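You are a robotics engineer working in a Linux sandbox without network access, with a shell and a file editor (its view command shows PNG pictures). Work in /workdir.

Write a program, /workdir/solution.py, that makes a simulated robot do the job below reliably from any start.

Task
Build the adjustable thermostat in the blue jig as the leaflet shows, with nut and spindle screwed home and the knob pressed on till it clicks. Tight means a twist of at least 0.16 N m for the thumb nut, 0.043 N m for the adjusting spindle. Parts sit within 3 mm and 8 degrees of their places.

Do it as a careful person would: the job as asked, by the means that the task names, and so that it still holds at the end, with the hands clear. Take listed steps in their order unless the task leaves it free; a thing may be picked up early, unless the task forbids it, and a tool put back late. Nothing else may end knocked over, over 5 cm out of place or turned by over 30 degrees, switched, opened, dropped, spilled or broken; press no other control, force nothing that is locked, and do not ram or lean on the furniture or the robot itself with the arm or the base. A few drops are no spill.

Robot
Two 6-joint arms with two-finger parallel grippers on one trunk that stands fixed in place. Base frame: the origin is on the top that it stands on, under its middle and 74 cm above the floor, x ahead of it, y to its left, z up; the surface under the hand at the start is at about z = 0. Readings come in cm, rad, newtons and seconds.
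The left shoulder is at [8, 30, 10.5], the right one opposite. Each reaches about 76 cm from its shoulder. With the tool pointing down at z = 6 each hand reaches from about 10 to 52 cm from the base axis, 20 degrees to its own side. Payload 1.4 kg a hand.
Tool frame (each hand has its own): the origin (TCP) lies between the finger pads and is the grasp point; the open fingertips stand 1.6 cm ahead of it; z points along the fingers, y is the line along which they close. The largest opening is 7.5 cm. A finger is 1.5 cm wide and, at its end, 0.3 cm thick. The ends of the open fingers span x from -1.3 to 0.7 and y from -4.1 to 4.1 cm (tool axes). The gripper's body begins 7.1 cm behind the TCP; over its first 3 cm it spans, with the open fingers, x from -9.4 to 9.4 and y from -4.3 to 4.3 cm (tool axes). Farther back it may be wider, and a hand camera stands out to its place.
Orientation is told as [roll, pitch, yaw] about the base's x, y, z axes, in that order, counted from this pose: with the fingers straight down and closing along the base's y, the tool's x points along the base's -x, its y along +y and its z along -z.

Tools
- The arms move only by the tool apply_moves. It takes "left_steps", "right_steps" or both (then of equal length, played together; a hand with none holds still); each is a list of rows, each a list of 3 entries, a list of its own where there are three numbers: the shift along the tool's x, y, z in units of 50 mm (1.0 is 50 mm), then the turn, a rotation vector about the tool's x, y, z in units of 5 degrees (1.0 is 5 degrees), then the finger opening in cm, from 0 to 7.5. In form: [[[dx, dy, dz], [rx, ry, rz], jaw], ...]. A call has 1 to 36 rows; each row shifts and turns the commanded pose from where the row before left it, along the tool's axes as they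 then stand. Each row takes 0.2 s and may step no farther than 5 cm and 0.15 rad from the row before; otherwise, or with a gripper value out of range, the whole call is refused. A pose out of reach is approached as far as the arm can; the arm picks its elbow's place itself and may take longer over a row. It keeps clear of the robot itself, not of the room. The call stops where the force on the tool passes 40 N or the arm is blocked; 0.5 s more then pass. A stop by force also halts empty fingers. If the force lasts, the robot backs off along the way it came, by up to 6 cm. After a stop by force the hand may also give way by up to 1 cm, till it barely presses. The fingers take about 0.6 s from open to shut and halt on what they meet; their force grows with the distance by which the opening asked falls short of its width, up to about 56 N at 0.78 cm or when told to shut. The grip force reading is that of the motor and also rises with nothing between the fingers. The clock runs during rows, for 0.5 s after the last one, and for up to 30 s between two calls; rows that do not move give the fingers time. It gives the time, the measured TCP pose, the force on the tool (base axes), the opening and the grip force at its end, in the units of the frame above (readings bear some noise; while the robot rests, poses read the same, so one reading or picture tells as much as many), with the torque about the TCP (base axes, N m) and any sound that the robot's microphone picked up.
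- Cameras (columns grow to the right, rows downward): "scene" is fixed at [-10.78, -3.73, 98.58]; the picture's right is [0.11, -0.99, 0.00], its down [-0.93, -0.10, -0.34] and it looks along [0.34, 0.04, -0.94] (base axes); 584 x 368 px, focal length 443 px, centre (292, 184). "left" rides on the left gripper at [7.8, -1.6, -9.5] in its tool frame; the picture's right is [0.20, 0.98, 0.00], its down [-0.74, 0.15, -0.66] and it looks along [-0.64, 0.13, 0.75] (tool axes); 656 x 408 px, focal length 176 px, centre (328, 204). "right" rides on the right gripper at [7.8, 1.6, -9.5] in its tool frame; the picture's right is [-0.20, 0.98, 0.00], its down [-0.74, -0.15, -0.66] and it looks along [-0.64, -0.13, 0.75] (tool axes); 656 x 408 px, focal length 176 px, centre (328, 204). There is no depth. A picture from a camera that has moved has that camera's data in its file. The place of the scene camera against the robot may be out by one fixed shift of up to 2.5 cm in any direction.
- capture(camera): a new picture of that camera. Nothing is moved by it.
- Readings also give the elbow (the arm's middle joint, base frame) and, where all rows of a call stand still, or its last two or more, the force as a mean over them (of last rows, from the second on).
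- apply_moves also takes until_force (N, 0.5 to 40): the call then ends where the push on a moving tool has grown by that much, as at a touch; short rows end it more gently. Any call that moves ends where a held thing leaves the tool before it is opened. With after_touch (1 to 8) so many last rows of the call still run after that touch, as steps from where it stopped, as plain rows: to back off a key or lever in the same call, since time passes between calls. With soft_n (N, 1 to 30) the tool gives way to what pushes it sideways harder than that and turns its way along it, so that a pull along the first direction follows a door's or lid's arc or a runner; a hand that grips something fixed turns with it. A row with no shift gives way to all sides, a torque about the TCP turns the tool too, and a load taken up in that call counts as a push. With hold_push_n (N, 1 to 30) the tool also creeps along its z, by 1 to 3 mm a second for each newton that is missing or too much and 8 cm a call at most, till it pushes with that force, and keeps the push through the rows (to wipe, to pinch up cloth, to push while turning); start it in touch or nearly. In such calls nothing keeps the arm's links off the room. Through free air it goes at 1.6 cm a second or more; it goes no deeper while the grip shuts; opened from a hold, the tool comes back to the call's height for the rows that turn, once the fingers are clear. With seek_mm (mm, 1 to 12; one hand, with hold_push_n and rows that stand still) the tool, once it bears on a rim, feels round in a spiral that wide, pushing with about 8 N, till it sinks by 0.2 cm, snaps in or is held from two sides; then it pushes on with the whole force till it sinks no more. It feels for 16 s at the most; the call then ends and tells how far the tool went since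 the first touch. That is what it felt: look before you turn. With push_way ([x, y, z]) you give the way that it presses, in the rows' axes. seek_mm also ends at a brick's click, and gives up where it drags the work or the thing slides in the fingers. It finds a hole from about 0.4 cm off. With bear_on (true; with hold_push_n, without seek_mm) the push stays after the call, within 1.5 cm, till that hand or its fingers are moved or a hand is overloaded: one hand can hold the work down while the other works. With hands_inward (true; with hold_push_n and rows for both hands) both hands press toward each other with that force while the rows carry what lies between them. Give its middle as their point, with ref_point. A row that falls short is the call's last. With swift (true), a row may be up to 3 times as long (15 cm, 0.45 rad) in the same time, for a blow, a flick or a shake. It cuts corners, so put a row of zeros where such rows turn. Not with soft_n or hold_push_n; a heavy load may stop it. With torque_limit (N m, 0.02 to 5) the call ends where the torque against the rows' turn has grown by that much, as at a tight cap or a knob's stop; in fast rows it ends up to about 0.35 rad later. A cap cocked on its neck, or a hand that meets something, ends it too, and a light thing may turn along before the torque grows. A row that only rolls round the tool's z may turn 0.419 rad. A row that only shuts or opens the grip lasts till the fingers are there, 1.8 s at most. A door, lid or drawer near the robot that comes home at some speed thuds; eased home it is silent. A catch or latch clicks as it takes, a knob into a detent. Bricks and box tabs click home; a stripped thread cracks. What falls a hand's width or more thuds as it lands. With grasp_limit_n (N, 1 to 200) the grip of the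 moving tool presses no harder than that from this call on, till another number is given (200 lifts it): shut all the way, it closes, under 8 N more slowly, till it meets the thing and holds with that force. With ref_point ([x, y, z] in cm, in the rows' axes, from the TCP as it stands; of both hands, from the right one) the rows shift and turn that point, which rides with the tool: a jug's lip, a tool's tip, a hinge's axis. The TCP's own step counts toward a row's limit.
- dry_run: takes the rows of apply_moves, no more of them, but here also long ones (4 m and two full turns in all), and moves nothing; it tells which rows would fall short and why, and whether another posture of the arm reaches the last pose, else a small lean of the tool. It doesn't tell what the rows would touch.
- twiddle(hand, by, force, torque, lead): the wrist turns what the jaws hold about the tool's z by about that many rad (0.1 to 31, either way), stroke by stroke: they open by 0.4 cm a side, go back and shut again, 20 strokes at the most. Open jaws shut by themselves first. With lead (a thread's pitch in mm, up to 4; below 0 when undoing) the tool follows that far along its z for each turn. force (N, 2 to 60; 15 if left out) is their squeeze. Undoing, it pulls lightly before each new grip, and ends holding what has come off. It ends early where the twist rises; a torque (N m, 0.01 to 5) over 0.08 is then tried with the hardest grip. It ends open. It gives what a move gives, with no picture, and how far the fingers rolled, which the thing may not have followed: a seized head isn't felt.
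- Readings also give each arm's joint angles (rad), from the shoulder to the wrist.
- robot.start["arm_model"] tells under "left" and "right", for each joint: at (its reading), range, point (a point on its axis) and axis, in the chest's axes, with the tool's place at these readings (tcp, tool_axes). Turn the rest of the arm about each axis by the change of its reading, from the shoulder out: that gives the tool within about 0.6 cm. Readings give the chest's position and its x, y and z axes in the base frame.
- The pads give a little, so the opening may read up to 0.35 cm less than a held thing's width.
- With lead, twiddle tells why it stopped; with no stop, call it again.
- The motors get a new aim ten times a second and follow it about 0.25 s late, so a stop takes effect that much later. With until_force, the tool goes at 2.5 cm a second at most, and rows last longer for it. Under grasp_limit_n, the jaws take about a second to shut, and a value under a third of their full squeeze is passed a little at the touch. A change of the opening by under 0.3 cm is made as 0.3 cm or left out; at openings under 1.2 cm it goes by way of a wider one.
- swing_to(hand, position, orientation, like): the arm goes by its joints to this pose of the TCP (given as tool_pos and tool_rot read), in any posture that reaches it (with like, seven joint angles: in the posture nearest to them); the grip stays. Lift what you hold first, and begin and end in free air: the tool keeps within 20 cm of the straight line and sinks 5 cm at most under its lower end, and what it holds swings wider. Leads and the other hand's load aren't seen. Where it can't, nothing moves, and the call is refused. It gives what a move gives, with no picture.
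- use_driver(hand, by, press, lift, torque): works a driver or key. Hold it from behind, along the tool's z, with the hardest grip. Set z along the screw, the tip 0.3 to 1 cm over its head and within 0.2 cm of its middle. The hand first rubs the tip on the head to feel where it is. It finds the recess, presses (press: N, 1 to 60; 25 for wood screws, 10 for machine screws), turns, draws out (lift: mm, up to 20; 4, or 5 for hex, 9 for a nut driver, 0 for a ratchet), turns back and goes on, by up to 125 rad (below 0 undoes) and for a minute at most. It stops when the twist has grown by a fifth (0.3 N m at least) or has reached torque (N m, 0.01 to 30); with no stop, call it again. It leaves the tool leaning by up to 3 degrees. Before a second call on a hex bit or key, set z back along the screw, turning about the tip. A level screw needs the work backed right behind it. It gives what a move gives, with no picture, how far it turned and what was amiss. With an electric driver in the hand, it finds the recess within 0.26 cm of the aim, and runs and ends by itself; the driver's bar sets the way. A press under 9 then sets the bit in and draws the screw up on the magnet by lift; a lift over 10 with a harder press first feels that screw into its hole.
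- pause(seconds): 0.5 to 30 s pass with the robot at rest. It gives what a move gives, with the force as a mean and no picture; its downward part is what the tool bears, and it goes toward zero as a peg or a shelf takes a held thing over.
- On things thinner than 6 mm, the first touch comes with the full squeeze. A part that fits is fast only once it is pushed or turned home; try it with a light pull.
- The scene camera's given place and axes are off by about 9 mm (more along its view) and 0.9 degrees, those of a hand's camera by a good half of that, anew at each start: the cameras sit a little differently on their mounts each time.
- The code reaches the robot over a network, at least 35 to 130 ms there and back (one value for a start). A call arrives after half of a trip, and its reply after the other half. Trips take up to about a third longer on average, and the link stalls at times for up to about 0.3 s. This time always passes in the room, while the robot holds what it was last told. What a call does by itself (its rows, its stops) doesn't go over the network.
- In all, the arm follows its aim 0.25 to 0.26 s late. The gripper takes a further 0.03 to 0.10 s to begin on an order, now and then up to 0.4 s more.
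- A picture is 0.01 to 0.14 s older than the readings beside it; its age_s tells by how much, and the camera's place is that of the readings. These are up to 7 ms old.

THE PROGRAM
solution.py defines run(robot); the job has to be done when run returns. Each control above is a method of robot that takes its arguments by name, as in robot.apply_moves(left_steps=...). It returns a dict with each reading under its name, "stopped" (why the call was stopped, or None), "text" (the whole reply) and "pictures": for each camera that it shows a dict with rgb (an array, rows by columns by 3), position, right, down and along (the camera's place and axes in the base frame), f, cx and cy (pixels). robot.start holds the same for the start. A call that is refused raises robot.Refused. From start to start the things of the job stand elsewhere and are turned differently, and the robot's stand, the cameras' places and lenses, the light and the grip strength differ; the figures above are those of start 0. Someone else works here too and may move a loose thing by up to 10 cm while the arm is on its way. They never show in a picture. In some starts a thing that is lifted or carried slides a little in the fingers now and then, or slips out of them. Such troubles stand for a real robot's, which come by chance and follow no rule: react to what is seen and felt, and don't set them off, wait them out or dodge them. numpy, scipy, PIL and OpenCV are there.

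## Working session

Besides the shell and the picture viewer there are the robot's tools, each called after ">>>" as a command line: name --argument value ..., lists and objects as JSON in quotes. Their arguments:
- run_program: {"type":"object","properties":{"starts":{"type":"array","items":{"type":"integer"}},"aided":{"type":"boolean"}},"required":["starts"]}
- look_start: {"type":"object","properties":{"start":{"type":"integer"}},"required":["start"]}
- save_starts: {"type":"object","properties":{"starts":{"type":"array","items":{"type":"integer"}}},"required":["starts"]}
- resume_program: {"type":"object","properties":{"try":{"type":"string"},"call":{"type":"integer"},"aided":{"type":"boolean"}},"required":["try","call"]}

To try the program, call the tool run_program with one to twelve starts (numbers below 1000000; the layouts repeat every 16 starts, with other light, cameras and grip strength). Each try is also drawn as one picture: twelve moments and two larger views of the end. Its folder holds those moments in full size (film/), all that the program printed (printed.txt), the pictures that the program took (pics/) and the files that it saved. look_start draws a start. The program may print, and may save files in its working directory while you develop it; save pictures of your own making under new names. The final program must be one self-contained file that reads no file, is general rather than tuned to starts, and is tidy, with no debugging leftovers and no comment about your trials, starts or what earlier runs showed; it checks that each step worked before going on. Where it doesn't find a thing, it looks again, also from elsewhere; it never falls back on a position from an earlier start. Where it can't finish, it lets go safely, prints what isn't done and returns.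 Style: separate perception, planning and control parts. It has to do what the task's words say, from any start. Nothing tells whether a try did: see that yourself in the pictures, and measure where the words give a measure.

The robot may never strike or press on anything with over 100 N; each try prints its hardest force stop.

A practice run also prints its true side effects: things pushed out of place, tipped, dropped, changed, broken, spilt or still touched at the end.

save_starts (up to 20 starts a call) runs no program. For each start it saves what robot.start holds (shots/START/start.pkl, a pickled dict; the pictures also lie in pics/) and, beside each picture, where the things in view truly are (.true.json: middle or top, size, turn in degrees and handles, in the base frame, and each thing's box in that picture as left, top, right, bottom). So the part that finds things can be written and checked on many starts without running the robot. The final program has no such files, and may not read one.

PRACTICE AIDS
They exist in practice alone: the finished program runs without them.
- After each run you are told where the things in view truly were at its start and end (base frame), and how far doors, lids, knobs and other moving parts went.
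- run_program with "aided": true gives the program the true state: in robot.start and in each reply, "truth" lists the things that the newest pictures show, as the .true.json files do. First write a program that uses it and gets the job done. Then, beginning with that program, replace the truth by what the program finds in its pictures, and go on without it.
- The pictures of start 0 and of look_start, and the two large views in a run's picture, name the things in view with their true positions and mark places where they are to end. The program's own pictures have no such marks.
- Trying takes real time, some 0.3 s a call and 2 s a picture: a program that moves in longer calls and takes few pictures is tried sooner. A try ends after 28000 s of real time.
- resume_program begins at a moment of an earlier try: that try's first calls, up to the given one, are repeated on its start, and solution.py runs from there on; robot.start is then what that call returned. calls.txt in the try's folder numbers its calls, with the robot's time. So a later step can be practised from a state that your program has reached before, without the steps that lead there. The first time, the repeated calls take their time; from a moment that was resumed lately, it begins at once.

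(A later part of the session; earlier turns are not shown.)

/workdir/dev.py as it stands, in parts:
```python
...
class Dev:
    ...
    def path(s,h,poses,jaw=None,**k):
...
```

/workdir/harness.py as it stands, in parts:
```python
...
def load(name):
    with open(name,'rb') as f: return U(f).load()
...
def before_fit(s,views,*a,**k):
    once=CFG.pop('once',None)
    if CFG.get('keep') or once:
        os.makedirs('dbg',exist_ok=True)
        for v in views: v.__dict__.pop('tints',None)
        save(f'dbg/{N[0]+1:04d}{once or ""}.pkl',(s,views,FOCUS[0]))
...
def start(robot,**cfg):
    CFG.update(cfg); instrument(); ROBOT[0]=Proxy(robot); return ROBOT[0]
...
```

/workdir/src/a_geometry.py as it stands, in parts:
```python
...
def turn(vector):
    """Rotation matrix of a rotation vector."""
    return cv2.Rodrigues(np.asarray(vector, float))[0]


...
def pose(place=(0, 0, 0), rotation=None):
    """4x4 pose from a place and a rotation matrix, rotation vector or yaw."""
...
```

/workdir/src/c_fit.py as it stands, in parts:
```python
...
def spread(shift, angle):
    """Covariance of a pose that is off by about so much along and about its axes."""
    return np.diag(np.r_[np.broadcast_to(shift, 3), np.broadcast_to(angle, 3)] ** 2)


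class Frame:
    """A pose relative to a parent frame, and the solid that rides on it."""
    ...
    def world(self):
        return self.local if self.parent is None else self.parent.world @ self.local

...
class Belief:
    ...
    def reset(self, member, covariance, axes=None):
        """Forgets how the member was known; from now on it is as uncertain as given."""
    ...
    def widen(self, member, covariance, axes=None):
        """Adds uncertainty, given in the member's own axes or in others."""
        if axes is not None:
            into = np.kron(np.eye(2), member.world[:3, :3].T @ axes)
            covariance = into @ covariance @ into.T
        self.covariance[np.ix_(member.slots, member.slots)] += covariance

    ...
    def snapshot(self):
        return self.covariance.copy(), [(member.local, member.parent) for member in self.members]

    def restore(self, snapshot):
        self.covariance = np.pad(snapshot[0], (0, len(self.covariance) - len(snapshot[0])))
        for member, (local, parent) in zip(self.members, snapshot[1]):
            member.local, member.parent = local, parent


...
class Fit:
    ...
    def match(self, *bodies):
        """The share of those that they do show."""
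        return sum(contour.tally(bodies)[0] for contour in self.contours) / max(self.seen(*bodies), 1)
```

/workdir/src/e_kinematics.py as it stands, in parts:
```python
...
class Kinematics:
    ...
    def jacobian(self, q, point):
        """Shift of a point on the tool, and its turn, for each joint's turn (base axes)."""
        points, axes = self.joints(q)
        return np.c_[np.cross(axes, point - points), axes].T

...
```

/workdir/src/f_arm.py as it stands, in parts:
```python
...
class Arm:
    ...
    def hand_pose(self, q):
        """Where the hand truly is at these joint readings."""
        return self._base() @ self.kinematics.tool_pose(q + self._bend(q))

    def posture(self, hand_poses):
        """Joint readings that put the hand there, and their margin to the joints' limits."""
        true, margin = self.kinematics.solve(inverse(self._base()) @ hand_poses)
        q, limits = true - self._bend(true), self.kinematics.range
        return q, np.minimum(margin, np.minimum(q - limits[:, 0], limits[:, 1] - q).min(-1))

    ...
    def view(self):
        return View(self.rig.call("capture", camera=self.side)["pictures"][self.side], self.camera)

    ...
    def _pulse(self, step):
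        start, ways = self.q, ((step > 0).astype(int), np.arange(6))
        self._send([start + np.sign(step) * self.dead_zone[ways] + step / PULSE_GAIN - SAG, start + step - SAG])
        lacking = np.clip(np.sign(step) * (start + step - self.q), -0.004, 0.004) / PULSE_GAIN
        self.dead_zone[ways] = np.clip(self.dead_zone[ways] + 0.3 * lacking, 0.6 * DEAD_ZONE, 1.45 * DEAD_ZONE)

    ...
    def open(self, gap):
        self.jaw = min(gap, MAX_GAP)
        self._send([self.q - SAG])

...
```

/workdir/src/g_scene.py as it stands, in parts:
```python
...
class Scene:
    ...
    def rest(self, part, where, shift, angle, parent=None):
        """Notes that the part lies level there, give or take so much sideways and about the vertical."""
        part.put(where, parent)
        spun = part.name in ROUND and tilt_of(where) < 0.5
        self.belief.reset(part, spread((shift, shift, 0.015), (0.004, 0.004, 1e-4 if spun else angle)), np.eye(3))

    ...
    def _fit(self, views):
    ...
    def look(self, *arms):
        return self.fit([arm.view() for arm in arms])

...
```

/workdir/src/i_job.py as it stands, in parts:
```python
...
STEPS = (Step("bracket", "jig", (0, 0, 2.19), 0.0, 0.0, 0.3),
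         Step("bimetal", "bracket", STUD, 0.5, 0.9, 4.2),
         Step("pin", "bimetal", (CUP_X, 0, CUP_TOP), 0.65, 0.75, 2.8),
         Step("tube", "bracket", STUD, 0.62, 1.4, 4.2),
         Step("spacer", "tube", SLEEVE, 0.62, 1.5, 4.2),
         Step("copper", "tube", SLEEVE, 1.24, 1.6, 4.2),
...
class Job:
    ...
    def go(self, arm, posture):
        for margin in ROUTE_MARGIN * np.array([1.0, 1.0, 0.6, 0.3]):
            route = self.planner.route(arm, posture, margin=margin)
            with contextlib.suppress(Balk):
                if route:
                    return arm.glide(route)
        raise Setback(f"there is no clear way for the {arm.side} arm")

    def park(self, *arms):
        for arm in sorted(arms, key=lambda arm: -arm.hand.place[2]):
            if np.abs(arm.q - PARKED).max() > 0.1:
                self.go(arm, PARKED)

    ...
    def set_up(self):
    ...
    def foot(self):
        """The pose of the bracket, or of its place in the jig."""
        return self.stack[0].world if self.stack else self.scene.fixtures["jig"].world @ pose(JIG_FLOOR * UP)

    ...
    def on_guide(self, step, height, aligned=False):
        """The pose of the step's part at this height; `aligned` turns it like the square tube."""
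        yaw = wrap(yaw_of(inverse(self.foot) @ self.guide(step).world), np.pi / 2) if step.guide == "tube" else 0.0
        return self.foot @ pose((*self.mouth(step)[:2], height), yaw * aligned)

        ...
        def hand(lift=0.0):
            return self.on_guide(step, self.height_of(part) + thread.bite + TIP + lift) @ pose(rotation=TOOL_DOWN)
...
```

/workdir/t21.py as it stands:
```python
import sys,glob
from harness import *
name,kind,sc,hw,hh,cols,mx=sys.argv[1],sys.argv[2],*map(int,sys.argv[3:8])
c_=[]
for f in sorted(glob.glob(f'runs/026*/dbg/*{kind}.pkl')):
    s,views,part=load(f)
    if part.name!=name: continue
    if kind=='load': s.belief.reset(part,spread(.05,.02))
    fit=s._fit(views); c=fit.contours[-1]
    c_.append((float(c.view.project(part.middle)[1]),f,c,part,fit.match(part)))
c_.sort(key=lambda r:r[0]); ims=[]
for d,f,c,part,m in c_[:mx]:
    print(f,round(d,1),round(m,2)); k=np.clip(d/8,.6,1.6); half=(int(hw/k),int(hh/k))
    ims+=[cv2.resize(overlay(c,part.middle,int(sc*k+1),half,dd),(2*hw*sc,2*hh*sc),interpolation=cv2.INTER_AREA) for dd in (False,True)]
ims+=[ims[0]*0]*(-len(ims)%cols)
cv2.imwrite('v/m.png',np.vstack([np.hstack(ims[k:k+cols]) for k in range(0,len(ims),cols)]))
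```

```bash
cd /workdir && cat > t30.py <<'EOF'
import sys,glob
from harness import *
import collections
order=[s.name for s in STEPS]
def stats(s,views,part):
    fit=Fit(s.belief,[(v,[part]) for v in views],s.things+s.robot_solids)
    r=[]
    for c in fit.contours:
        ok=(np.abs(c.offsets)<.8)&(c.contrast>9); u=c.usable; cl=u&c.clear
        r.append(((ok&cl).sum(),cl.sum(),(ok&u).sum(),u.sum()))
    return np.array(r)
res=collections.defaultdict(list)
for run in sorted(glob.glob('runs/026*')):
  for f in sorted(glob.glob(run+'/dbg/*seat.pkl')):
    s,views,part=load(f)
    job=Job.__new__(Job); job.scene=s
    stack=[p for p in s.parts if p.parent is not None and p.parent.parent is not None or p.parent in s.fixtures.values()]
    byh=sorted(stack,key=lambda p:(p.name!='bracket',))
    job.stack=byh; k=len(stack)-1
    if k>=len(order) or order[k]!=part.name: continue
    s.parts.remove(part); s._fit(views); s.parts.append(part)
    res[k,'there'].append(stats(s,views,part))
    if k+1<12:
        st=STEPS[k+1]; p=Frame(np.eye(4),None,SHAPES[st.name],st.name); s.parts.append(p)
        s.rest(p,job.on_guide(st,st.seat),.04,.04,job.stack[0]); s.belief.widen(p,spread((0,0,.05),(.02,.02,0)))
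        res[k+1,'absent'].append(stats(s,views,p))
for k in sorted(res):
    print(k,order[k[0]])
    print('   clear',' '.join(f'{r[:,0].sum()/max(1,r[:,1].sum()):.2f}/{r[:,1].sum()}' for r in res[k]))
    print('   all  ',' '.join(f'{r[:,2].sum()/max(1,r[:,3].sum()):.2f}/{r[:,3].sum()}' for r in res[k]))
EOF
./py t30.py; python3 -c "
import json,glob
for t in json.load(open(glob.glob('shots/0/pics/*scene.true.json')[0]))['things'] if 0 else []: pass
d=json.load(open(glob.glob('shots/0/**/*scene*.true.json',recursive=True)[0]))
d=d['things'] if isinstance(d,dict) else d
for t in d[:24]: print(t['name'],t.get('centre'),t.get('size'),t.get('foot_top_z'))
"; ls runs/026_start2 runs/022_start1 | head -70 | tr '\n' ' '
```

```text
(0, 'there') bracket
   clear 0.92/380 0.96/436 0.83/436 0.99/198 0.95/398 0.96/520 0.95/392 0.98/402 0.93/418 0.97/309 0.98/413
   all   0.81/936 0.83/717 0.79/913 0.80/444 0.86/757 0.89/991 0.77/771 0.88/729 0.84/731 0.81/784 0.90/772
(1, 'absent') bimetal
   clear 0.29/265 0.45/192 0.42/265 0.36/220 0.36/222 0.43/272 0.27/269 0.43/200 0.37/209 0.35/265 0.48/270
   all   0.26/408 0.43/257 0.39/425 0.32/268 0.30/325 0.31/446 0.24/338 0.41/265 0.33/323 0.28/355 0.37/392
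(1, 'there') bimetal
   clear 0.78/275 0.87/226 0.87/175 0.92/232 0.83/253 0.88/153 0.93/194 0.97/210 0.81/292 0.84/266 0.87/286
   all   0.65/416 0.82/278 0.84/226 0.83/307 0.79/311 0.85/185 0.91/242 0.90/297 0.76/415 0.79/316 0.87/394
(2, 'absent') pin
   clear 0.53/38 0.47/15 0.67/12 0.38/13 0.57/14 0.75/12 0.38/13 0.62/13 0.46/24 0.39/18 0.66/29
   all   0.50/44 0.53/17 0.67/15 0.47/15 0.62/16 0.73/15 0.47/15 0.62/16 0.47/30 0.45/20 0.67/33
(2, 'there') pin
   clear 0.74/35 0.85/39 0.61/28 0.23/30 0.87/38 0.85/40 0.94/36 0.92/39 0.86/37 0.64/33 0.50/28
   all   0.78/41 0.82/45 0.69/35 0.29/35 0.82/44 0.81/47 0.93/43 0.89/45 0.83/42 0.61/41 0.47/32
(3, 'absent') tube
   clear 0.22/79 0.21/61 0.25/87 0.28/76 0.45/108 0.25/80 0.23/128 0.34/94 0.24/78 0.21/80 0.41/86
   all   0.30/102 0.33/92 0.26/125 0.38/100 0.44/120 0.26/110 0.27/184 0.40/130 0.35/109 0.23/103 0.40/107
(3, 'there') tube
   clear 0.81/141 0.87/120 0.89/103 0.84/116 0.91/106 0.84/127 0.89/114 0.73/118 0.88/101
   all   0.79/203 0.85/161 0.89/147 0.84/135 0.84/136 0.84/177 0.86/167 0.76/164 0.79/138
(4, 'absent') spacer
   clear 0.39/129 0.57/126 0.35/107 0.42/112 0.50/92 0.45/121 0.44/118 0.50/118 0.32/107
   all   0.37/215 0.47/208 0.37/176 0.42/190 0.39/167 0.43/200 0.43/191 0.43/196 0.36/174
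(4, 'there') spacer
   clear 0.69/126 0.76/101 0.82/131 0.68/102 0.83/107 0.91/121 0.84/121 0.69/104 0.82/113
   all   0.81/216 0.85/172 0.88/221 0.79/170 0.89/175 0.86/207 0.90/199 0.82/175 0.83/195
(5, 'absent') copper
   clear 0.38/292 0.42/277 0.36/357 0.39/305 0.33/379 0.43/355 0.40/378 0.40/348 0.38/372
   all   0.38/325 0.43/316 0.33/495 0.40/368 0.33/399 0.38/472 0.40/455 0.40/411 0.35/458
(5, 'there') copper
   clear 0.84/351 0.80/227 0.86/315 0.84/327 0.78/317 0.89/266 0.82/368 0.87/368
   all   0.75/454 0.77/243 0.83/339 0.81/359 0.78/361 0.85/317 0.77/476 0.86/416
(6, 'absent') spacer
   clear 0.44/90 0.37/90 0.43/95 0.54/105 0.58/76 0.41/86 0.35/81 0.37/115
   all   0.41/202 0.47/180 0.43/193 0.45/212 0.44/189 0.47/186 0.42/196 0.35/230
(6, 'there') spacer
   clear 0.93/118 0.89/100 0.93/92 0.84/95 0.97/113 0.98/81 0.97/106 0.90/91
   all   0.90/230 0.91/206 0.91/202 0.89/189 0.93/230 0.95/202 0.90/220 0.91/188
(7, 'absent') brass
   clear 0.44/379 0.46/308 0.53/289 0.58/251 0.53/242 0.43/373 0.41/373 0.51/275
   all   0.41/462 0.44/441 0.46/434 0.53/326 0.53/297 0.44/460 0.36/499 0.45/386
(7, 'there') brass
   clear 0.84/278 0.82/260 0.87/307 0.92/335 0.79/370 0.89/311 0.79/315 0.78/297
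   all   0.80/308 0.79/277 0.84/342 0.90/353 0.78/402 0.86/341 0.79/325 0.76/321
(8, 'absent') spacer
   clear 0.41/98 0.39/76 0.50/112 0.34/104 0.40/106 0.38/88 0.39/106 0.41/92
   all   0.41/202 0.50/163 0.46/223 0.39/214 0.36/226 0.38/195 0.43/198 0.45/189
(8, 'there') spacer
   clear 0.91/88 0.92/113 0.90/110 0.95/125 0.86/108 0.98/119 0.82/79 0.89/114
   all   0.88/194 0.92/241 0.90/253 0.92/239 0.84/225 0.89/246 0.85/186 0.85/230
(9, 'absent') bridge
   clear 0.27/388 0.26/418 0.34/387 0.36/312 0.33/360 0.36/333 0.38/285 0.38/381
   all   0.32/612 0.33/725 0.34/643 0.36/534 0.33/645 0.38/599 0.37/510 0.35/657
(9, 'there') bridge
   clear 0.86/343 0.62/390 0.92/417 0.80/310 0.89/339 0.96/299 0.90/343 0.85/386
   all   0.81/579 0.65/647 0.86/700 0.72/557 0.89/545 0.89/501 0.79/575 0.82/598
(10, 'absent') washer
   clear 0.80/5 1.00/6 1.00/13 0.83/6 0.93/15 0.83/6 1.00/11 1.00/9
   all   0.27/125 0.27/149 0.34/134 0.35/118 0.37/95 0.30/105 0.32/112 0.28/149
(10, 'there') washer
   clear 1.00/6 1.00/12 1.00/2 0.92/12 0.91/23 0.00/0 1.00/8 1.00/7
   all   0.47/136 0.57/94 0.59/116 0.58/86 0.66/101 0.75/103 0.55/135 0.64/111
(11, 'absent') nut
   clear 0.16/167 0.21/143 0.25/146 0.23/120 0.27/158 0.34/114 0.24/154 0.23/161
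   all   0.13/255 0.24/229 0.27/245 0.20/204 0.25/261 0.35/187 0.24/253 0.21/248
(11, 'there') nut
   clear 0.94/126 0.88/169 0.84/173
   all   0.87/196 0.86/270 0.83/288
thermostat bracket [39.5, 21.9, 2.1] [7.4, 2.2, 4.2] [0.0, 4.2]
bimetal strip [25.4, 30.6, 1.8] [5.5, 1.8, 0.7] [1.4, 2.1]
ceramic push pin [41.7, 2.5, 0.7] [0.4, 0.4, 1.3] [0.0, 1.3]
ceramic spacer [31.2, -9.3, 1.9] [2.2, 2.2, 0.6] [1.6, 2.2]
copper contact blade [30.6, 30.4, 1.6] [6.5, 1.8, 0.4] [1.4, 1.8]
ceramic spacer [25.5, -8.9, 2.7] [2.2, 2.2, 0.6] [2.4, 3.0]
brass contact blade [35.0, 31.1, 1.4] [7.4, 1.8, 0.4] [1.1, 1.6]
ceramic spacer [25.5, -13.4, 2.7] [2.2, 2.2, 0.6] [2.4, 3.0]
steel bridge [39.8, 31.7, 1.8] [7.0, 1.8, 0.7] [1.4, 2.1]
washer [34.1, -5.9, 1.7] [1.4, 1.4, 0.2] [1.6, 1.8]
red stop ring [30.3, -13.4, 2.6] [2.4, 2.4, 0.4] [2.4, 2.8]
thumb nut [30.7, 19.0, 0.6] [2.4, 2.4, 1.2] [0.0, 1.2]
adjusting spindle [37.9, 6.4, 0.9] [1.8, 1.8, 4.7] [0.0, 1.8]
black knob [15.3, -11.0, 0.9] [2.6, 2.6, 1.7] [0.0, 1.7]
stiff-lead thermostat [37.6, -31.2, 4.7] [3.0, 1.8, 9.4] [0.0, 9.4]
stiff-lead thermostat [37.6, -37.3, 4.7] [3.0, 1.8, 9.4] [0.0, 9.4]
runs/022_start1: calls.txt ck_0.pkl ck_1.pkl ck_10.pkl ck_11.pkl ck_12.pkl ck_13.pkl ck_14.pkl ck_2.pkl ck_3.pkl ck_4.pkl ck_5.pkl ck_6.pkl ck_7.pkl ck_8.pkl ck_9.pkl ck_r1184.pkl ck_r1212.pkl ck_r1693.pkl dbg film film.png log.txt printed.txt scenery.pkl solution.py stills.pkl  runs/026_start2: calls.txt ck_0.pkl ck_1.pkl ck_10.pkl ck_11.pkl ck_12.pkl ck_2.pkl ck_3.pkl ck_4.pkl ck_5.pkl ck_6.pkl ck_7.pkl ck_8.pkl ck_9.pkl dbg film film.png log.txt pics printed.txt scenery.pkl solution.py stills.pkl 
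```

```bash
cd /workdir && ./py t21.py pin seat 6 20 20 8 12; grep -h "SEATED pin\|DONE pin\|RECOVER.*pin" runs/026*/log.txt | cut -c1-200
```

```text
runs/026_start4/dbg/0057seat.pkl 12.5 0.84
runs/026_start3/dbg/0068seat.pkl 12.5 0.87
runs/026_start5/dbg/0056seat.pkl 12.9 0.92
runs/026_start7/dbg/0081seat.pkl 13.0 0.61
runs/026_start12/dbg/0062seat.pkl 13.9 0.82
runs/026_start11/dbg/0064seat.pkl 13.9 0.72
runs/026_start6/dbg/0062seat.pkl 14.0 0.84
runs/026_start2/dbg/0074seat.pkl 14.3 0.82
runs/026_start13/dbg/0063seat.pkl 15.4 0.65
runs/026_start8/dbg/0075seat.pkl 15.9 0.45
runs/026_start14/dbg/0073seat.pkl 17.1 0.37
[555 600s] SEATED pin match 0.74/35 [-0.1 -0.1 0.2|3 -8 1571] h 0.67 tilt 1.3 T[27.7, -6.0, 3.2] -50/0 z[2.6, 3.9]
[555 600s] DONE pin T[27.7, -6.0, 3.2] -50/0 z[2.6, 3.9] T[27.5, -4.0, 4.0] -90/0 z[1.9, 6.1]
[507 542s] SEATED pin match 0.80/40 [0.2 0.1 0.1|5 4 2880] h 0.66 tilt 0.3 T[22.7, 3.9, 3.2] -80/0 z[2.6, 3.9]
[507 542s] DONE pin T[22.7, 3.9, 3.2] -80/0 z[2.6, 3.9] T[22.5, 6.0, 4.0] -90/0 z[1.9, 6.1]
[1442 1225s] RECOVER the pin is nowhere to be seen T[22.6, 4.0, 3.2] 99/0 z[2.6, 3.9]
[1743 1504s] RECOVER the pin is nowhere to be seen unseen
[2073 1790s] RECOVER the pin is nowhere to be seen unseen
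[2403 2087s] RECOVER the pin is nowhere to be seen unseen
[2819 2460s] RECOVER the pin is nowhere to be seen T[22.6, 4.0, 3.2] 99/0 z[2.6, 3.9]
[609 699s] SEATED pin match 0.71/31 [0.3 -0.2 -1.0|11 10 1833] h 0.55 tilt 0.7 T[27.3, -1.1, 3.3] -62/90 z[3.0, 3.6]
[609 699s] DONE pin T[27.3, -1.1, 3.3] -62/90 z[3.0, 3.6] T[27.5, 1.0, 4.0] -90/0 z[1.9, 6.1]
[700 662s] SEATED pin match 0.84/37 [0.2 -0.3 0.0|-1 9 -2094] h 0.65 tilt 0.5 T[22.5, 4.0, 3.2] -8/0 z[2.6, 3.9]
[700 662s] DONE pin T[22.5, 4.0, 3.2] -8/0 z[2.6, 3.9] T[22.5, 6.0, 4.0] -90/0 z[1.9, 6.1]
[523 612s] SEATED pin match 0.82/39 [-0.1 -0.3 0.1|6 11 -2618] h 0.66 tilt 0.8 T[22.6, 4.0, 3.2] 164/0 z[2.6, 3.9]
[523 612s] DONE pin T[22.6, 4.0, 3.2] 164/0 z[2.6, 3.9] T[22.5, 6.0, 4.0] -90/0 z[1.9, 6.1]
[533 522s] SEATED pin match 0.81/36 [0.2 -0.1 -0.0|4 1 1833] h 0.65 tilt 0.2 T[22.6, 9.0, 3.2] 107/0 z[2.6, 3.9]
[533 522s] DONE pin T[22.6, 9.0, 3.2] 107/0 z[2.6, 3.9] T[22.5, 11.0, 4.0] -90/0 z[1.9, 6.1]
[485 519s] SEATED pin match 0.87/39 [0.0 0.0 0.1|-3 -1 1309] h 0.66 tilt 0.5 T[27.5, -0.9, 3.2] -84/0 z[2.6, 3.9]
[485 519s] DONE pin T[27.5, -0.9, 3.2] -84/0 z[2.6, 3.9] T[27.5, 1.0, 4.0] -90/0 z[1.9, 6.1]
[502 588s] SEATED pin match 0.86/35 [-0.6 0.1 0.2|-24 -5 2094] h 0.67 tilt 1.3 T[27.6, -0.9, 3.2] 60/9 z[2.5, 3.9]
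[502 588s] DONE pin T[27.6, -0.9, 3.2] 60/9 z[2.5, 3.9] T[27.5, 1.0, 4.0] -90/0 z[1.9, 6.1]
[788 790s] SEATED pin match 0.63/35 [-0.1 0.1 -0.0|-0 -6 -2094] h 0.65 tilt 0.5 T[22.7, -1.0, 3.2] 149/0 z[2.6, 3.9]
[788 790s] DONE pin T[22.7, -1.0, 3.2] 149/0 z[2.6, 3.9] T[22.5, 1.0, 4.0] -90/0 z[1.9, 6.1]
[657 709s] RECOVER the pin is not on its seat T[22.5, 3.6, 3.4] 176/64 z[2.8, 3.9]
[939 979s] RECOVER the pin is nowhere to be seen T[22.5, 3.6, 3.4] 176/64 z[2.8, 3.9]
[1247 1258s] RECOVER the pin is nowhere to be seen unseen
[1554 1562s] RECOVER the pin is nowhere to be seen T[22.5, 3.6, 3.4] 176/64 z[2.8, 3.9]
[1857 1806s] RECOVER the pin is nowhere to be seen unseen
[2193 2104s] RECOVER the pin is nowhere to be seen unseen
```

View /workdir/v/m.png

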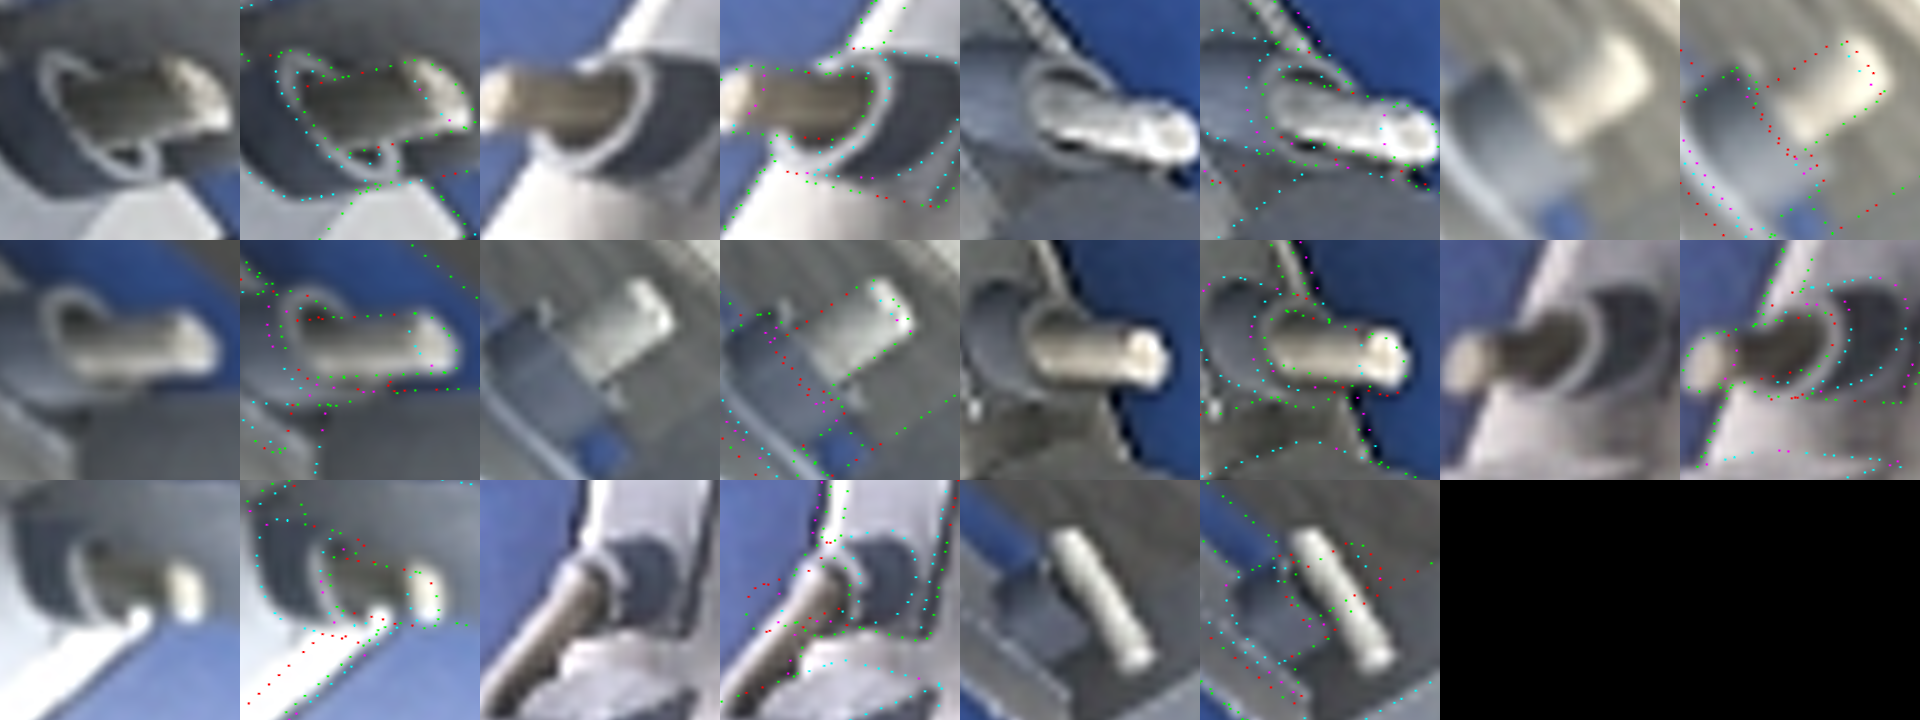

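```bash
cd /workdir && awk '/PICKED pin/{f=1} f{print} /SEATED pin|RECOVER/{if(f)exit}' runs/026_start14/log.txt | grep -v "route\|objection" | cut -c1-210; echo; awk '/PICKED pin/{f=1} f{print} /SEATED pin|RECOVER/{if(f)exit}' runs/026_start8/log.txt | grep -v "route\|objection"| cut -c1-210
```

```text
[547 624s] PICKED pin right 0.29 T[27.1, -35.6, 3.6] 2/2 z[3.0, 4.3]
[554 633s] viewpoint left 3.3s [26.75 -1.45  3.48] [-14.68  13.19   5.94]
[558 640s]   look67 pin=0.89/9 jig=0.97/622 HELD[7 3 2|1/0] l[-0.5 1.8 0.0|-11 4 -1] r[-1.6 0.8 0.2|6 2 -2] part [-0.0 -0.1 0.2|-4 -7 -0] sig [0.2 0.5 0.8|44 33 18]
[562 645s]   settle True 4 [2.8 -3.5 -21.6|-1 3 -3] -> [0.2 -0.1 0.1|33 -28 93]
[564 647s]   look68 pin=0.69/16 jig=0.98/608 HELD[7 3 2|3/2] l[-0.1 0.0 -0.0|0 1 -1] r[-0.4 -0.5 0.1|1 2 -1] part [-0.1 -0.1 0.3|3 -10 -0] sig [0.2 0.4 0.5|38 31 18]
[567 650s]   settle True 3 [-0.4 -0.0 -9.2|33 -18 92] -> [-0.2 -0.1 0.9|20 -31 23]
[569 653s] REFIT ['pin'] 0.58 -> 0.58 [0.0 0.1 -0.1|-0 -3 -0]
[569 653s]   look69 pin=0.58/19 jig=0.98/583 HELD[7 3 2|3/2] l[-0.0 -0.0 0.0|0 0 0] r[-0.4 -0.2 -0.2|0 2 -0] part [0.0 0.1 -0.1|-0 -3 -0] sig [0.2 0.4 0.5|33 27 18]
[577 663s]   settle True 8 [-0.5 -0.4 -9.3|22 -28 22] -> [-0.1 0.1 -0.4|25 -18 71]
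[579 667s] REFIT ['pin'] 0.53 -> 0.68 [-0.8 -2.9 0.1|-4 -9 -0]
[579 667s]   look70 pin=0.68/22 jig=0.98/602 HELD[7 6 2|3/2] l[-0.0 -0.0 -0.0|0 -0 -0] r[-0.5 0.2 0.2|-0 2 0] part [-0.8 -2.9 0.1|-4 -9 -0] sig [0.2 0.6 0.9|82 37 35]
[585 673s]   settle True 6 [0.9 2.5 -0.4|31 -9 71] -> [-0.2 -0.0 0.2|13 -12 62]
[587 676s]   look71 pin=0.75/24 jig=0.98/602 HELD[8 6 1|3/2] l[0.1 0.1 0.0|-1 -0 1] r[-0.4 0.4 -0.0|3 2 -3] part [-0.1 -0.1 -0.2|-23 7 0] sig [0.2 0.5 0.7|65 31 35]
[591 682s]   settle False 4 [-0.0 -0.3 -5.1|38 -17 59] -> [0.1 -0.7 -2.3|32 -24 12]
[593 684s]   look72 pin=0.75/16 jig=0.96/584 HELD[8 6 2|3/2] l[0.0 -0.1 -0.0|0 0 1] r[0.3 -0.6 0.0|1 1 2] part [-0.1 0.0 0.0|-5 -6 0] sig [0.3 0.5 0.7|64 31 36]
[596 687s]   settle False 2 [0.0 0.2 -3.5|-0 -0 -0] -> [-0.3 0.4 -3.3|-1 1 -16]
[598 688s]   settle False 2 [-0.3 0.6 -7.8|-1 1 -16] -> [-0.3 -0.7 -1.2|5 16 16]
[601 690s]   look73 pin=0.48/27 jig=0.97/574 l[-0.1 -0.0 0.0|0 1 -0] r[-1.1 1.1 0.5|3 0 -3] part [-0.0 -0.1 -0.1|3 -1 0] sig [0.3 0.4 0.5|20 20 0]
[606 695s] viewpoint left 0.6s [26.73 -1.44  3.13] [-5.97 -4.24  5.32]
[609 699s]   look74 pin=0.71/31 jig=0.98/378 l[-0.1 -0.0 -0.7|-4 4 3] part [-0.1 -0.3 -0.9|10 -2 0] sig [0.3 0.2 0.2|18 19 0]
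[609 699s] SEATED pin match 0.71/31 [0.3 -0.2 -1.0|11 10 1833] h 0.55 tilt 0.7 T[27.3, -1.1, 3.3] -62/90 z[3.0, 3.6]

[564 606s] PICKED pin right 0.28 T[21.6, 15.4, 3.3] -63/0 z[2.7, 4.0]
[570 615s] viewpoint left 3.0s [22.56  4.03  3.66] [13.85  5.62 13.24]
[575 626s]   look66 pin=1.00/23 jig=0.96/599 HELD[1 -0 -1|1/0] l[-1.5 0.0 -1.1|-5 4 -3] r[-0.6 -0.8 -0.1|5 1 2] part [0.3 -0.0 0.7|-2 4 -0] sig [0.3 0.2 0.3|31 43 18]
[580 632s]   settle True 5 [-1.2 1.1 -21.5|2 4 -1] -> [-0.4 0.2 1.0|20 37 -33]
[582 634s]   look67 pin=0.83/18 jig=0.96/588 HELD[2 -0 0|3/2] l[-0.0 0.0 0.0|-0 0 0] r[0.0 -0.7 0.4|3 0 1] part [0.1 0.0 0.1|-1 7 -0] sig [0.2 0.1 0.3|29 35 18]
[586 639s]   settle True 4 [-0.5 -0.5 -7.7|17 31 -32] -> [0.1 -0.2 -0.4|17 29 -19]
[588 640s]   look68 pin=0.88/17 jig=0.96/580 HELD[1 0 -1|3/2] l[0.3 0.1 0.1|-1 -0 0] r[-0.2 -0.0 -0.1|2 -2 0] part [0.0 -0.0 0.0|-3 0 0] sig [0.2 0.1 0.2|27 31 18]
[596 648s]   settle False 8 [0.4 -0.2 -8.8|18 27 -19] -> [0.2 0.1 0.7|16 30 -9]
[598 650s]   look69 pin=0.77/13 jig=0.97/553 HELD[2 0 0|3/2] l[0.1 0.0 0.1|-0 -0 0] r[0.1 -0.7 0.2|2 1 2] part [0.0 -0.0 0.0|-2 0 0] sig [0.2 0.1 0.2|26 30 18]
[606 659s]   settle False 8 [0.1 -0.6 0.9|16 31 -8] -> [-0.3 -0.5 -0.8|21 26 1]
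[608 661s]   look70 pin=0.81/16 jig=0.98/558 HELD[2 -0 -1|2/2] l[0.0 -0.0 0.0|0 -0 1] r[-1.0 1.0 -0.0|2 -0 -5] part [0.0 -0.0 -0.0|-1 -1 0] sig [0.2 0.1 0.2|25 28 18]
[613 666s]   settle True 5 [0.6 0.4 -0.7|20 26 -4] -> [-0.2 0.1 0.6|2 26 17]
[615 668s]   look71 pin=0.69/13 jig=0.97/550 HELD[1 0 -0|2/1] l[0.1 0.0 0.0|0 -0 0] r[0.5 -1.0 0.1|-0 1 4] part [0.0 -0.0 0.0|1 0 -0] sig [0.2 0.1 0.2|24 26 18]
[618 671s]   settle True 3 [-0.8 -0.9 0.7|2 27 21] -> [-0.1 -0.1 0.5|14 22 -7]
[620 672s]   look72 pin=0.71/14 jig=0.96/557 HELD[1 0 -0|2/1] l[0.1 -0.0 -0.0|1 0 -1] r[-0.2 -0.0 0.2|1 -0 0] part [0.0 -0.0 0.0|-1 0 0] sig [0.2 0.1 0.2|23 25 18]
[624 677s]   settle False 4 [0.1 -0.1 -4.1|15 21 -7] -> [0.1 0.1 -1.6|26 26 -32]
[626 679s]   look73 pin=0.57/7 jig=0.97/558 HELD[1 0 0|2/2] l[-0.0 0.0 0.0|0 -0 -0] r[-0.1 -0.2 -0.1|3 -1 -1] part [0.0 -0.0 0.0|0 -1 0] sig [0.3 0.2 0.3|25 27 21]
[630 684s]   settle False 4 [0.3 -0.5 -4.1|23 23 -33] -> [0.7 0.2 -3.8|21 24 -22]
[632 685s]   look74 pin=0.80/5 jig=0.97/553 HELD[1 0 0|2/2] l[0.0 0.1 -0.0|-0 -0 0] r[0.5 -0.5 -0.2|-0 1 2] part [0.0 0.0 0.0|-2 -2 0] sig [0.3 0.3 0.3|26 28 23]
[635 687s]   settle False 2 [0.1 0.1 -3.5|-0 -0 -0] -> [-0.3 -0.6 -2.7|5 2 0]
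[636 688s]   settle True 1 [-0.1 -0.5 -7.2|5 2 0] -> [0.3 -0.3 0.2|-6 21 -11]
[639 691s]   look75 pin=0.47/30 jig=0.97/597 l[0.0 -0.0 -0.0|-0 0 0] r[-0.6 -0.3 0.3|3 -1 0] part [0.0 0.0 -0.1|-1 1 -0] sig [0.3 0.3 0.5|19 19 0]
[644 698s] viewpoint left 3.5s [22.53  4.05  3.15] [-1.93  8.84  4.39]
[648 703s]   look76 pin=0.23/26 jig=0.97/226 l[-0.1 0.4 -0.4|-4 -1 1] part [-0.0 0.0 0.1|-2 -0 -0] sig [0.3 0.2 0.4|18 19 0]
[650 704s] viewpoint left 0.7s [22.53  4.05  3.15] [-8.48 -1.6   3.96]
[653 707s]   look77 pin=0.14/42 jig=0.77/155 l[0.7 -0.2 0.0|0 -3 1] part [0.1 0.0 -0.0|-0 1 -0] sig [0.2 0.2 0.3|18 18 0]
[655 707s] viewpoint left 0.6s [22.53  4.05  3.15] [-0.96  7.56  5.51]
[657 709s] RECOVER the pin is not on its seat T[22.5, 3.6, 3.4] 176/64 z[2.8, 3.9]
```

```bash
cd /workdir && cat > t31.py <<'EOF'
import sys,cv2,numpy as np
rows=[]
for run,ns in (('026_start8',(66,68,70,72,73,74)),('026_start14',(67,69,70,71,72,73))):
    a=[];b=[]
    for n in ns:
        im=cv2.imread(f'runs/{run}/dbg/{n:04d}.jpg'); h,w=im.shape[:2]; w//=2
        for k,l in enumerate((a,b)): l.append(cv2.resize(im[h//2-110:h//2+110,k*w+w//2-110:k*w+w//2+110],(310,310),interpolation=cv2.INTER_CUBIC))
    rows+=[np.hstack(a),np.hstack(b)]
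cv2.imwrite('v/m.png',np.vstack(rows))
EOF
./py t31.py
```

```text
(no output)
```

View /workdir/v/m.png

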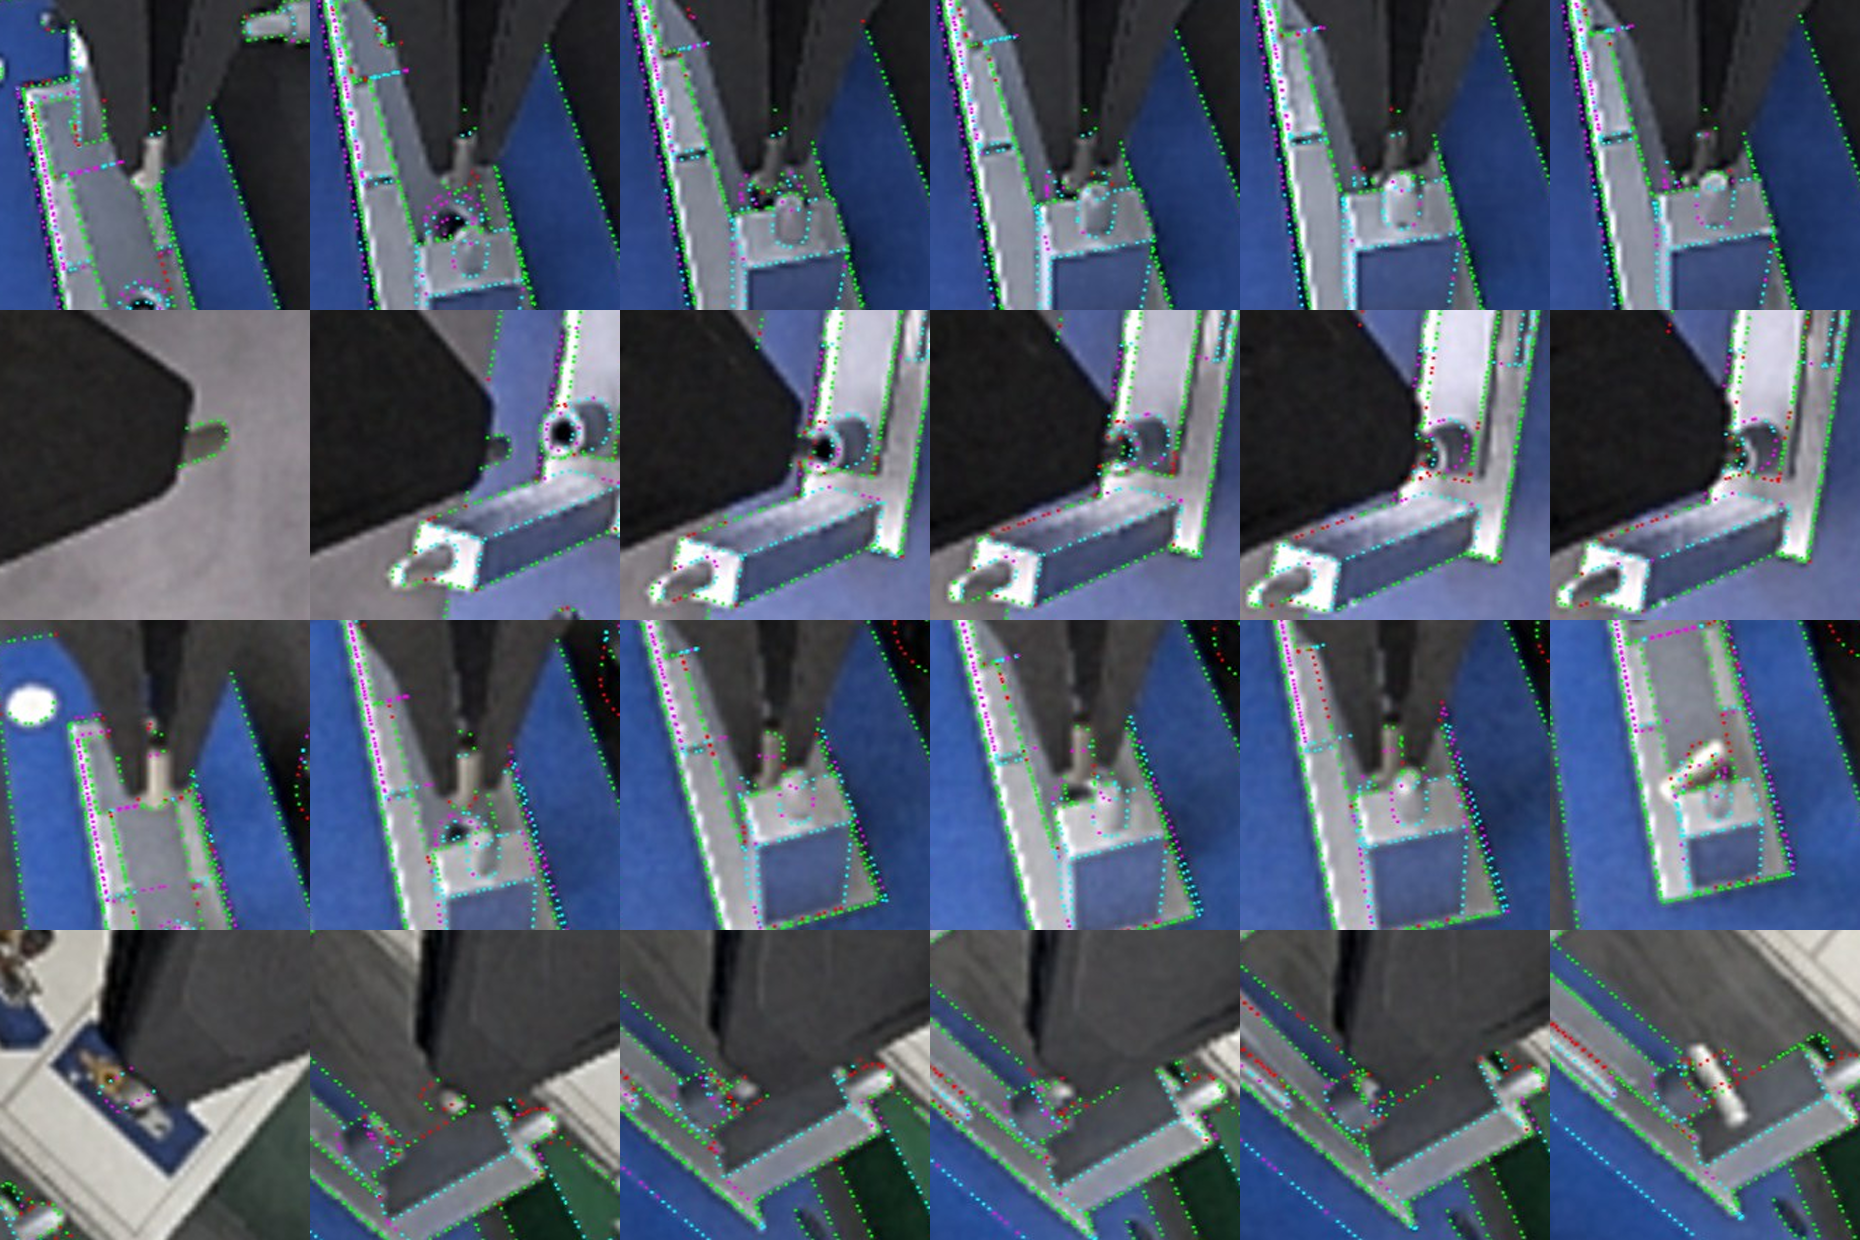

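```bash
cd /workdir && cat > solution.py <<'EOF'
import sys; sys.path.insert(0,'/workdir')
from harness import *
def run(robot):
    robot=start(robot); job=Job(robot); job.set_up(); s=job.scene
    s.to_strangers=np.full(CELLS.shape[:2],50.)
    jig=s.fixtures['jig']; rnd=np.random.default_rng(0); data=[]
    arm=min(job.rig.arms,key=lambda a:np.linalg.norm(a.foot.place-jig.place))
    hands=np.array([jig.world@pose((0,0,6.5),turn(a*UP)@TOOL_DOWN) for a in ANY_TURN])
    q,m=arm.posture(hands); k=np.argmax(np.minimum(m,.3)-.1*np.abs(q[:,5])); job.go(arm,q[k]); s.look(arm); s.look(arm)
    def note():
        v=arm.view(); snap=s.belief.snapshot(); s.belief.reset(arm.hand,spread(.08,.006))
        fit=Fit(s.belief,[(v,list(s.fixtures.values()))],s.robot_solids,only=[arm.hand]); h=arm.hand.world; s.belief.restore(snap)
        data.append((arm.q.copy(),np.array(robot.last[arm.side+'_joint angles']),arm.hand_pose(arm.q),h,fit.match(jig),arm.kinematics.jacobian(arm.q,h[:3,3]),robot.last[arm.side+'_ft_force'],robot.last[arm.side+'_wrist_torque']))
    note(); q0=arm.q.copy()
    for j in (0,4,1,2,3,5):
        for sign in [1]*4+[-1]*6+[1]*3+[-1,1,-1,1]:
            step=np.zeros(6); step[j]=sign*0.003; arm._pulse(step); note()
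    for n in range(50):
        step=rnd.normal(0,.005,6)*(rnd.random(6)<.5); step-=0.5*(arm.q-q0)*(step!=0); arm._pulse(step); note()
    pickle.dump(data,open('play.pkl','wb'))
    job.park(arm)
EOF
python3 - <<'EOF'
import re
s=open('/workdir/harness.py').read()
s=s.replace("for v in views: v.__dict__.pop('tints',None)","for v in views: v.__dict__.pop('tints',None); v.__dict__.pop('ridges',None)")
open('/workdir/harness.py','w').write(s)
EOF
```

```text
(no output)
```

>>> run_program --starts '[8,3]' --aided true

```text
start 8: the program ran to its end; ended at 284 s after 359 calls; force stops 0; side effects: none; picture: runs/027_start8/film.png
truly, at the start (base frame, cm): thermostat bracket middle [37.3, -7.5, 2.1], turned 107.0 degrees; bimetal strip middle [19.3, 25.6, 1.8], turned -87.0 degrees; ceramic spacer middle [25.8, -14.2, 1.9], turned -109.0 degrees; copper contact blade middle [24.5, 25.5, 1.6], turned -92.0 degrees; ceramic spacer middle [20.5, -14.0, 2.7], turned -90.0 degrees; brass contact blade middle [29.2, 25.8, 1.4], turned -90.0 degrees; ceramic spacer middle [20.5, -18.4, 2.7], turned -90.0 degrees; steel bridge middle [34.0, 25.2, 1.8], turned -94.0 degrees; red stop ring middle [25.3, -18.4, 2.6], turned -90.0 degrees; thumb nut middle [11.4, 14.1, 0.6], turned -165.0 degrees; adjusting spindle middle [29.2, 11.3, 0.9], turned 179.0 degrees; black knob middle [35.9, 2.7, 0.9], turned 101.0 degrees; stiff-lead thermostat middle [32.6, -36.2, 4.7], turned -84.0 degrees; stiff-lead thermostat middle [32.6, -42.3, 4.7], turned -103.0 degrees; stiff-lead thermostat middle [26.4, -36.1, 4.7], turned -77.0 degrees; stiff-lead thermostat middle [26.4, -42.4, 4.7], turned -97.0 degrees
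truly, at the end (base frame, cm): thermostat bracket middle [37.3, -7.5, 2.1], turned 107.0 degrees; bimetal strip middle [19.3, 25.6, 1.8], turned -87.0 degrees; ceramic push pin middle [21.5, 15.5, 0.7], turned -62.0 degrees; square ceramic tube middle [16.2, -19.4, 1.0], turned 45.0 degrees; ceramic spacer middle [25.8, -14.2, 1.9], turned -109.0 degrees; copper contact blade middle [24.5, 25.5, 1.6], turned -92.0 degrees; ceramic spacer middle [20.5, -14.0, 2.7], turned -90.0 degrees; brass contact blade middle [29.2, 25.8, 1.4], turned -90.0 degrees; ceramic spacer middle [20.5, -18.4, 2.7], turned -90.0 degrees; steel bridge middle [34.0, 25.2, 1.8], turned -94.0 degrees; washer middle [24.3, -10.5, 1.7], turned -79.0 degrees; red stop ring middle [25.3, -18.4, 2.6], turned -90.0 degrees; thumb nut middle [11.4, 14.1, 0.6], turned -165.0 degrees; adjusting spindle middle [29.2, 11.3, 0.9], turned 179.0 degrees; black knob middle [35.9, 2.7, 0.9], turned 101.0 degrees; stiff-lead thermostat middle [32.6, -36.2, 4.7], turned -84.0 degrees

start 3: the program ran to its end; ended at 287 s after 359 calls; force stops 0; side effects: none; picture: runs/027_start3/film.png
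truly, at the start (base frame, cm): thermostat bracket middle [41.6, -24.5, 2.1], turned -58.0 degrees; bimetal strip middle [20.9, 25.6, 1.8], turned -88.0 degrees; ceramic spacer middle [20.5, -9.6, 2.7], turned -90.0 degrees; copper contact blade middle [24.6, 26.8, 1.6], turned -86.0 degrees; ceramic spacer middle [27.2, -14.2, 1.9], turned -75.0 degrees; brass contact blade middle [28.2, 26.5, 1.4], turned -90.0 degrees; ceramic spacer middle [20.5, -18.4, 2.7], turned -90.0 degrees; steel bridge middle [34.3, 25.9, 1.8], turned -85.0 degrees; washer middle [25.3, -9.6, 2.5], turned -90.0 degrees; red stop ring middle [25.3, -18.4, 2.6], turned -90.0 degrees; thumb nut middle [14.4, -24.2, 0.6], turned 17.0 degrees; adjusting spindle middle [32.3, 15.4, 0.9], turned 85.0 degrees; black knob middle [9.4, 13.3, 0.9], turned 143.0 degrees; stiff-lead thermostat middle [32.6, -36.2, 4.7], turned -84.0 degrees; stiff-lead thermostat middle [32.6, -42.3, 4.7], turned -103.0 degrees; stiff-lead thermostat middle [26.4, -36.1, 4.7], turned -77.0 degrees
truly, at the end (base frame, cm): thermostat bracket middle [41.6, -24.5, 2.1], turned -58.0 degrees; bimetal strip middle [20.9, 25.6, 1.8], turned -88.0 degrees; square ceramic tube middle [16.5, 0.5, 1.0], turned 48.0 degrees; ceramic spacer middle [20.5, -9.6, 2.7], turned -90.0 degrees; copper contact blade middle [24.6, 26.8, 1.6], turned -86.0 degrees; ceramic spacer middle [27.2, -14.2, 1.9], turned -75.0 degrees; brass contact blade middle [28.2, 26.5, 1.4], turned -90.0 degrees; ceramic spacer middle [20.5, -18.4, 2.7], turned -90.0 degrees; steel bridge middle [34.3, 25.9, 1.8], turned -85.0 degrees; washer middle [25.3, -9.6, 2.5], turned -90.0 degrees; red stop ring middle [25.3, -18.4, 2.6], turned -90.0 degrees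; thumb nut middle [14.4, -24.2, 0.6], turned 17.0 degrees; adjusting spindle middle [32.3, 15.4, 0.9], turned 85.0 degrees; black knob middle [9.4, 13.3, 0.9], turned 143.0 degrees; stiff-lead thermostat middle [32.6, -36.2, 4.7], turned -84.0 degrees; stiff-lead thermostat middle [26.4, -36.1, 4.7], turned -77.0 degrees
```

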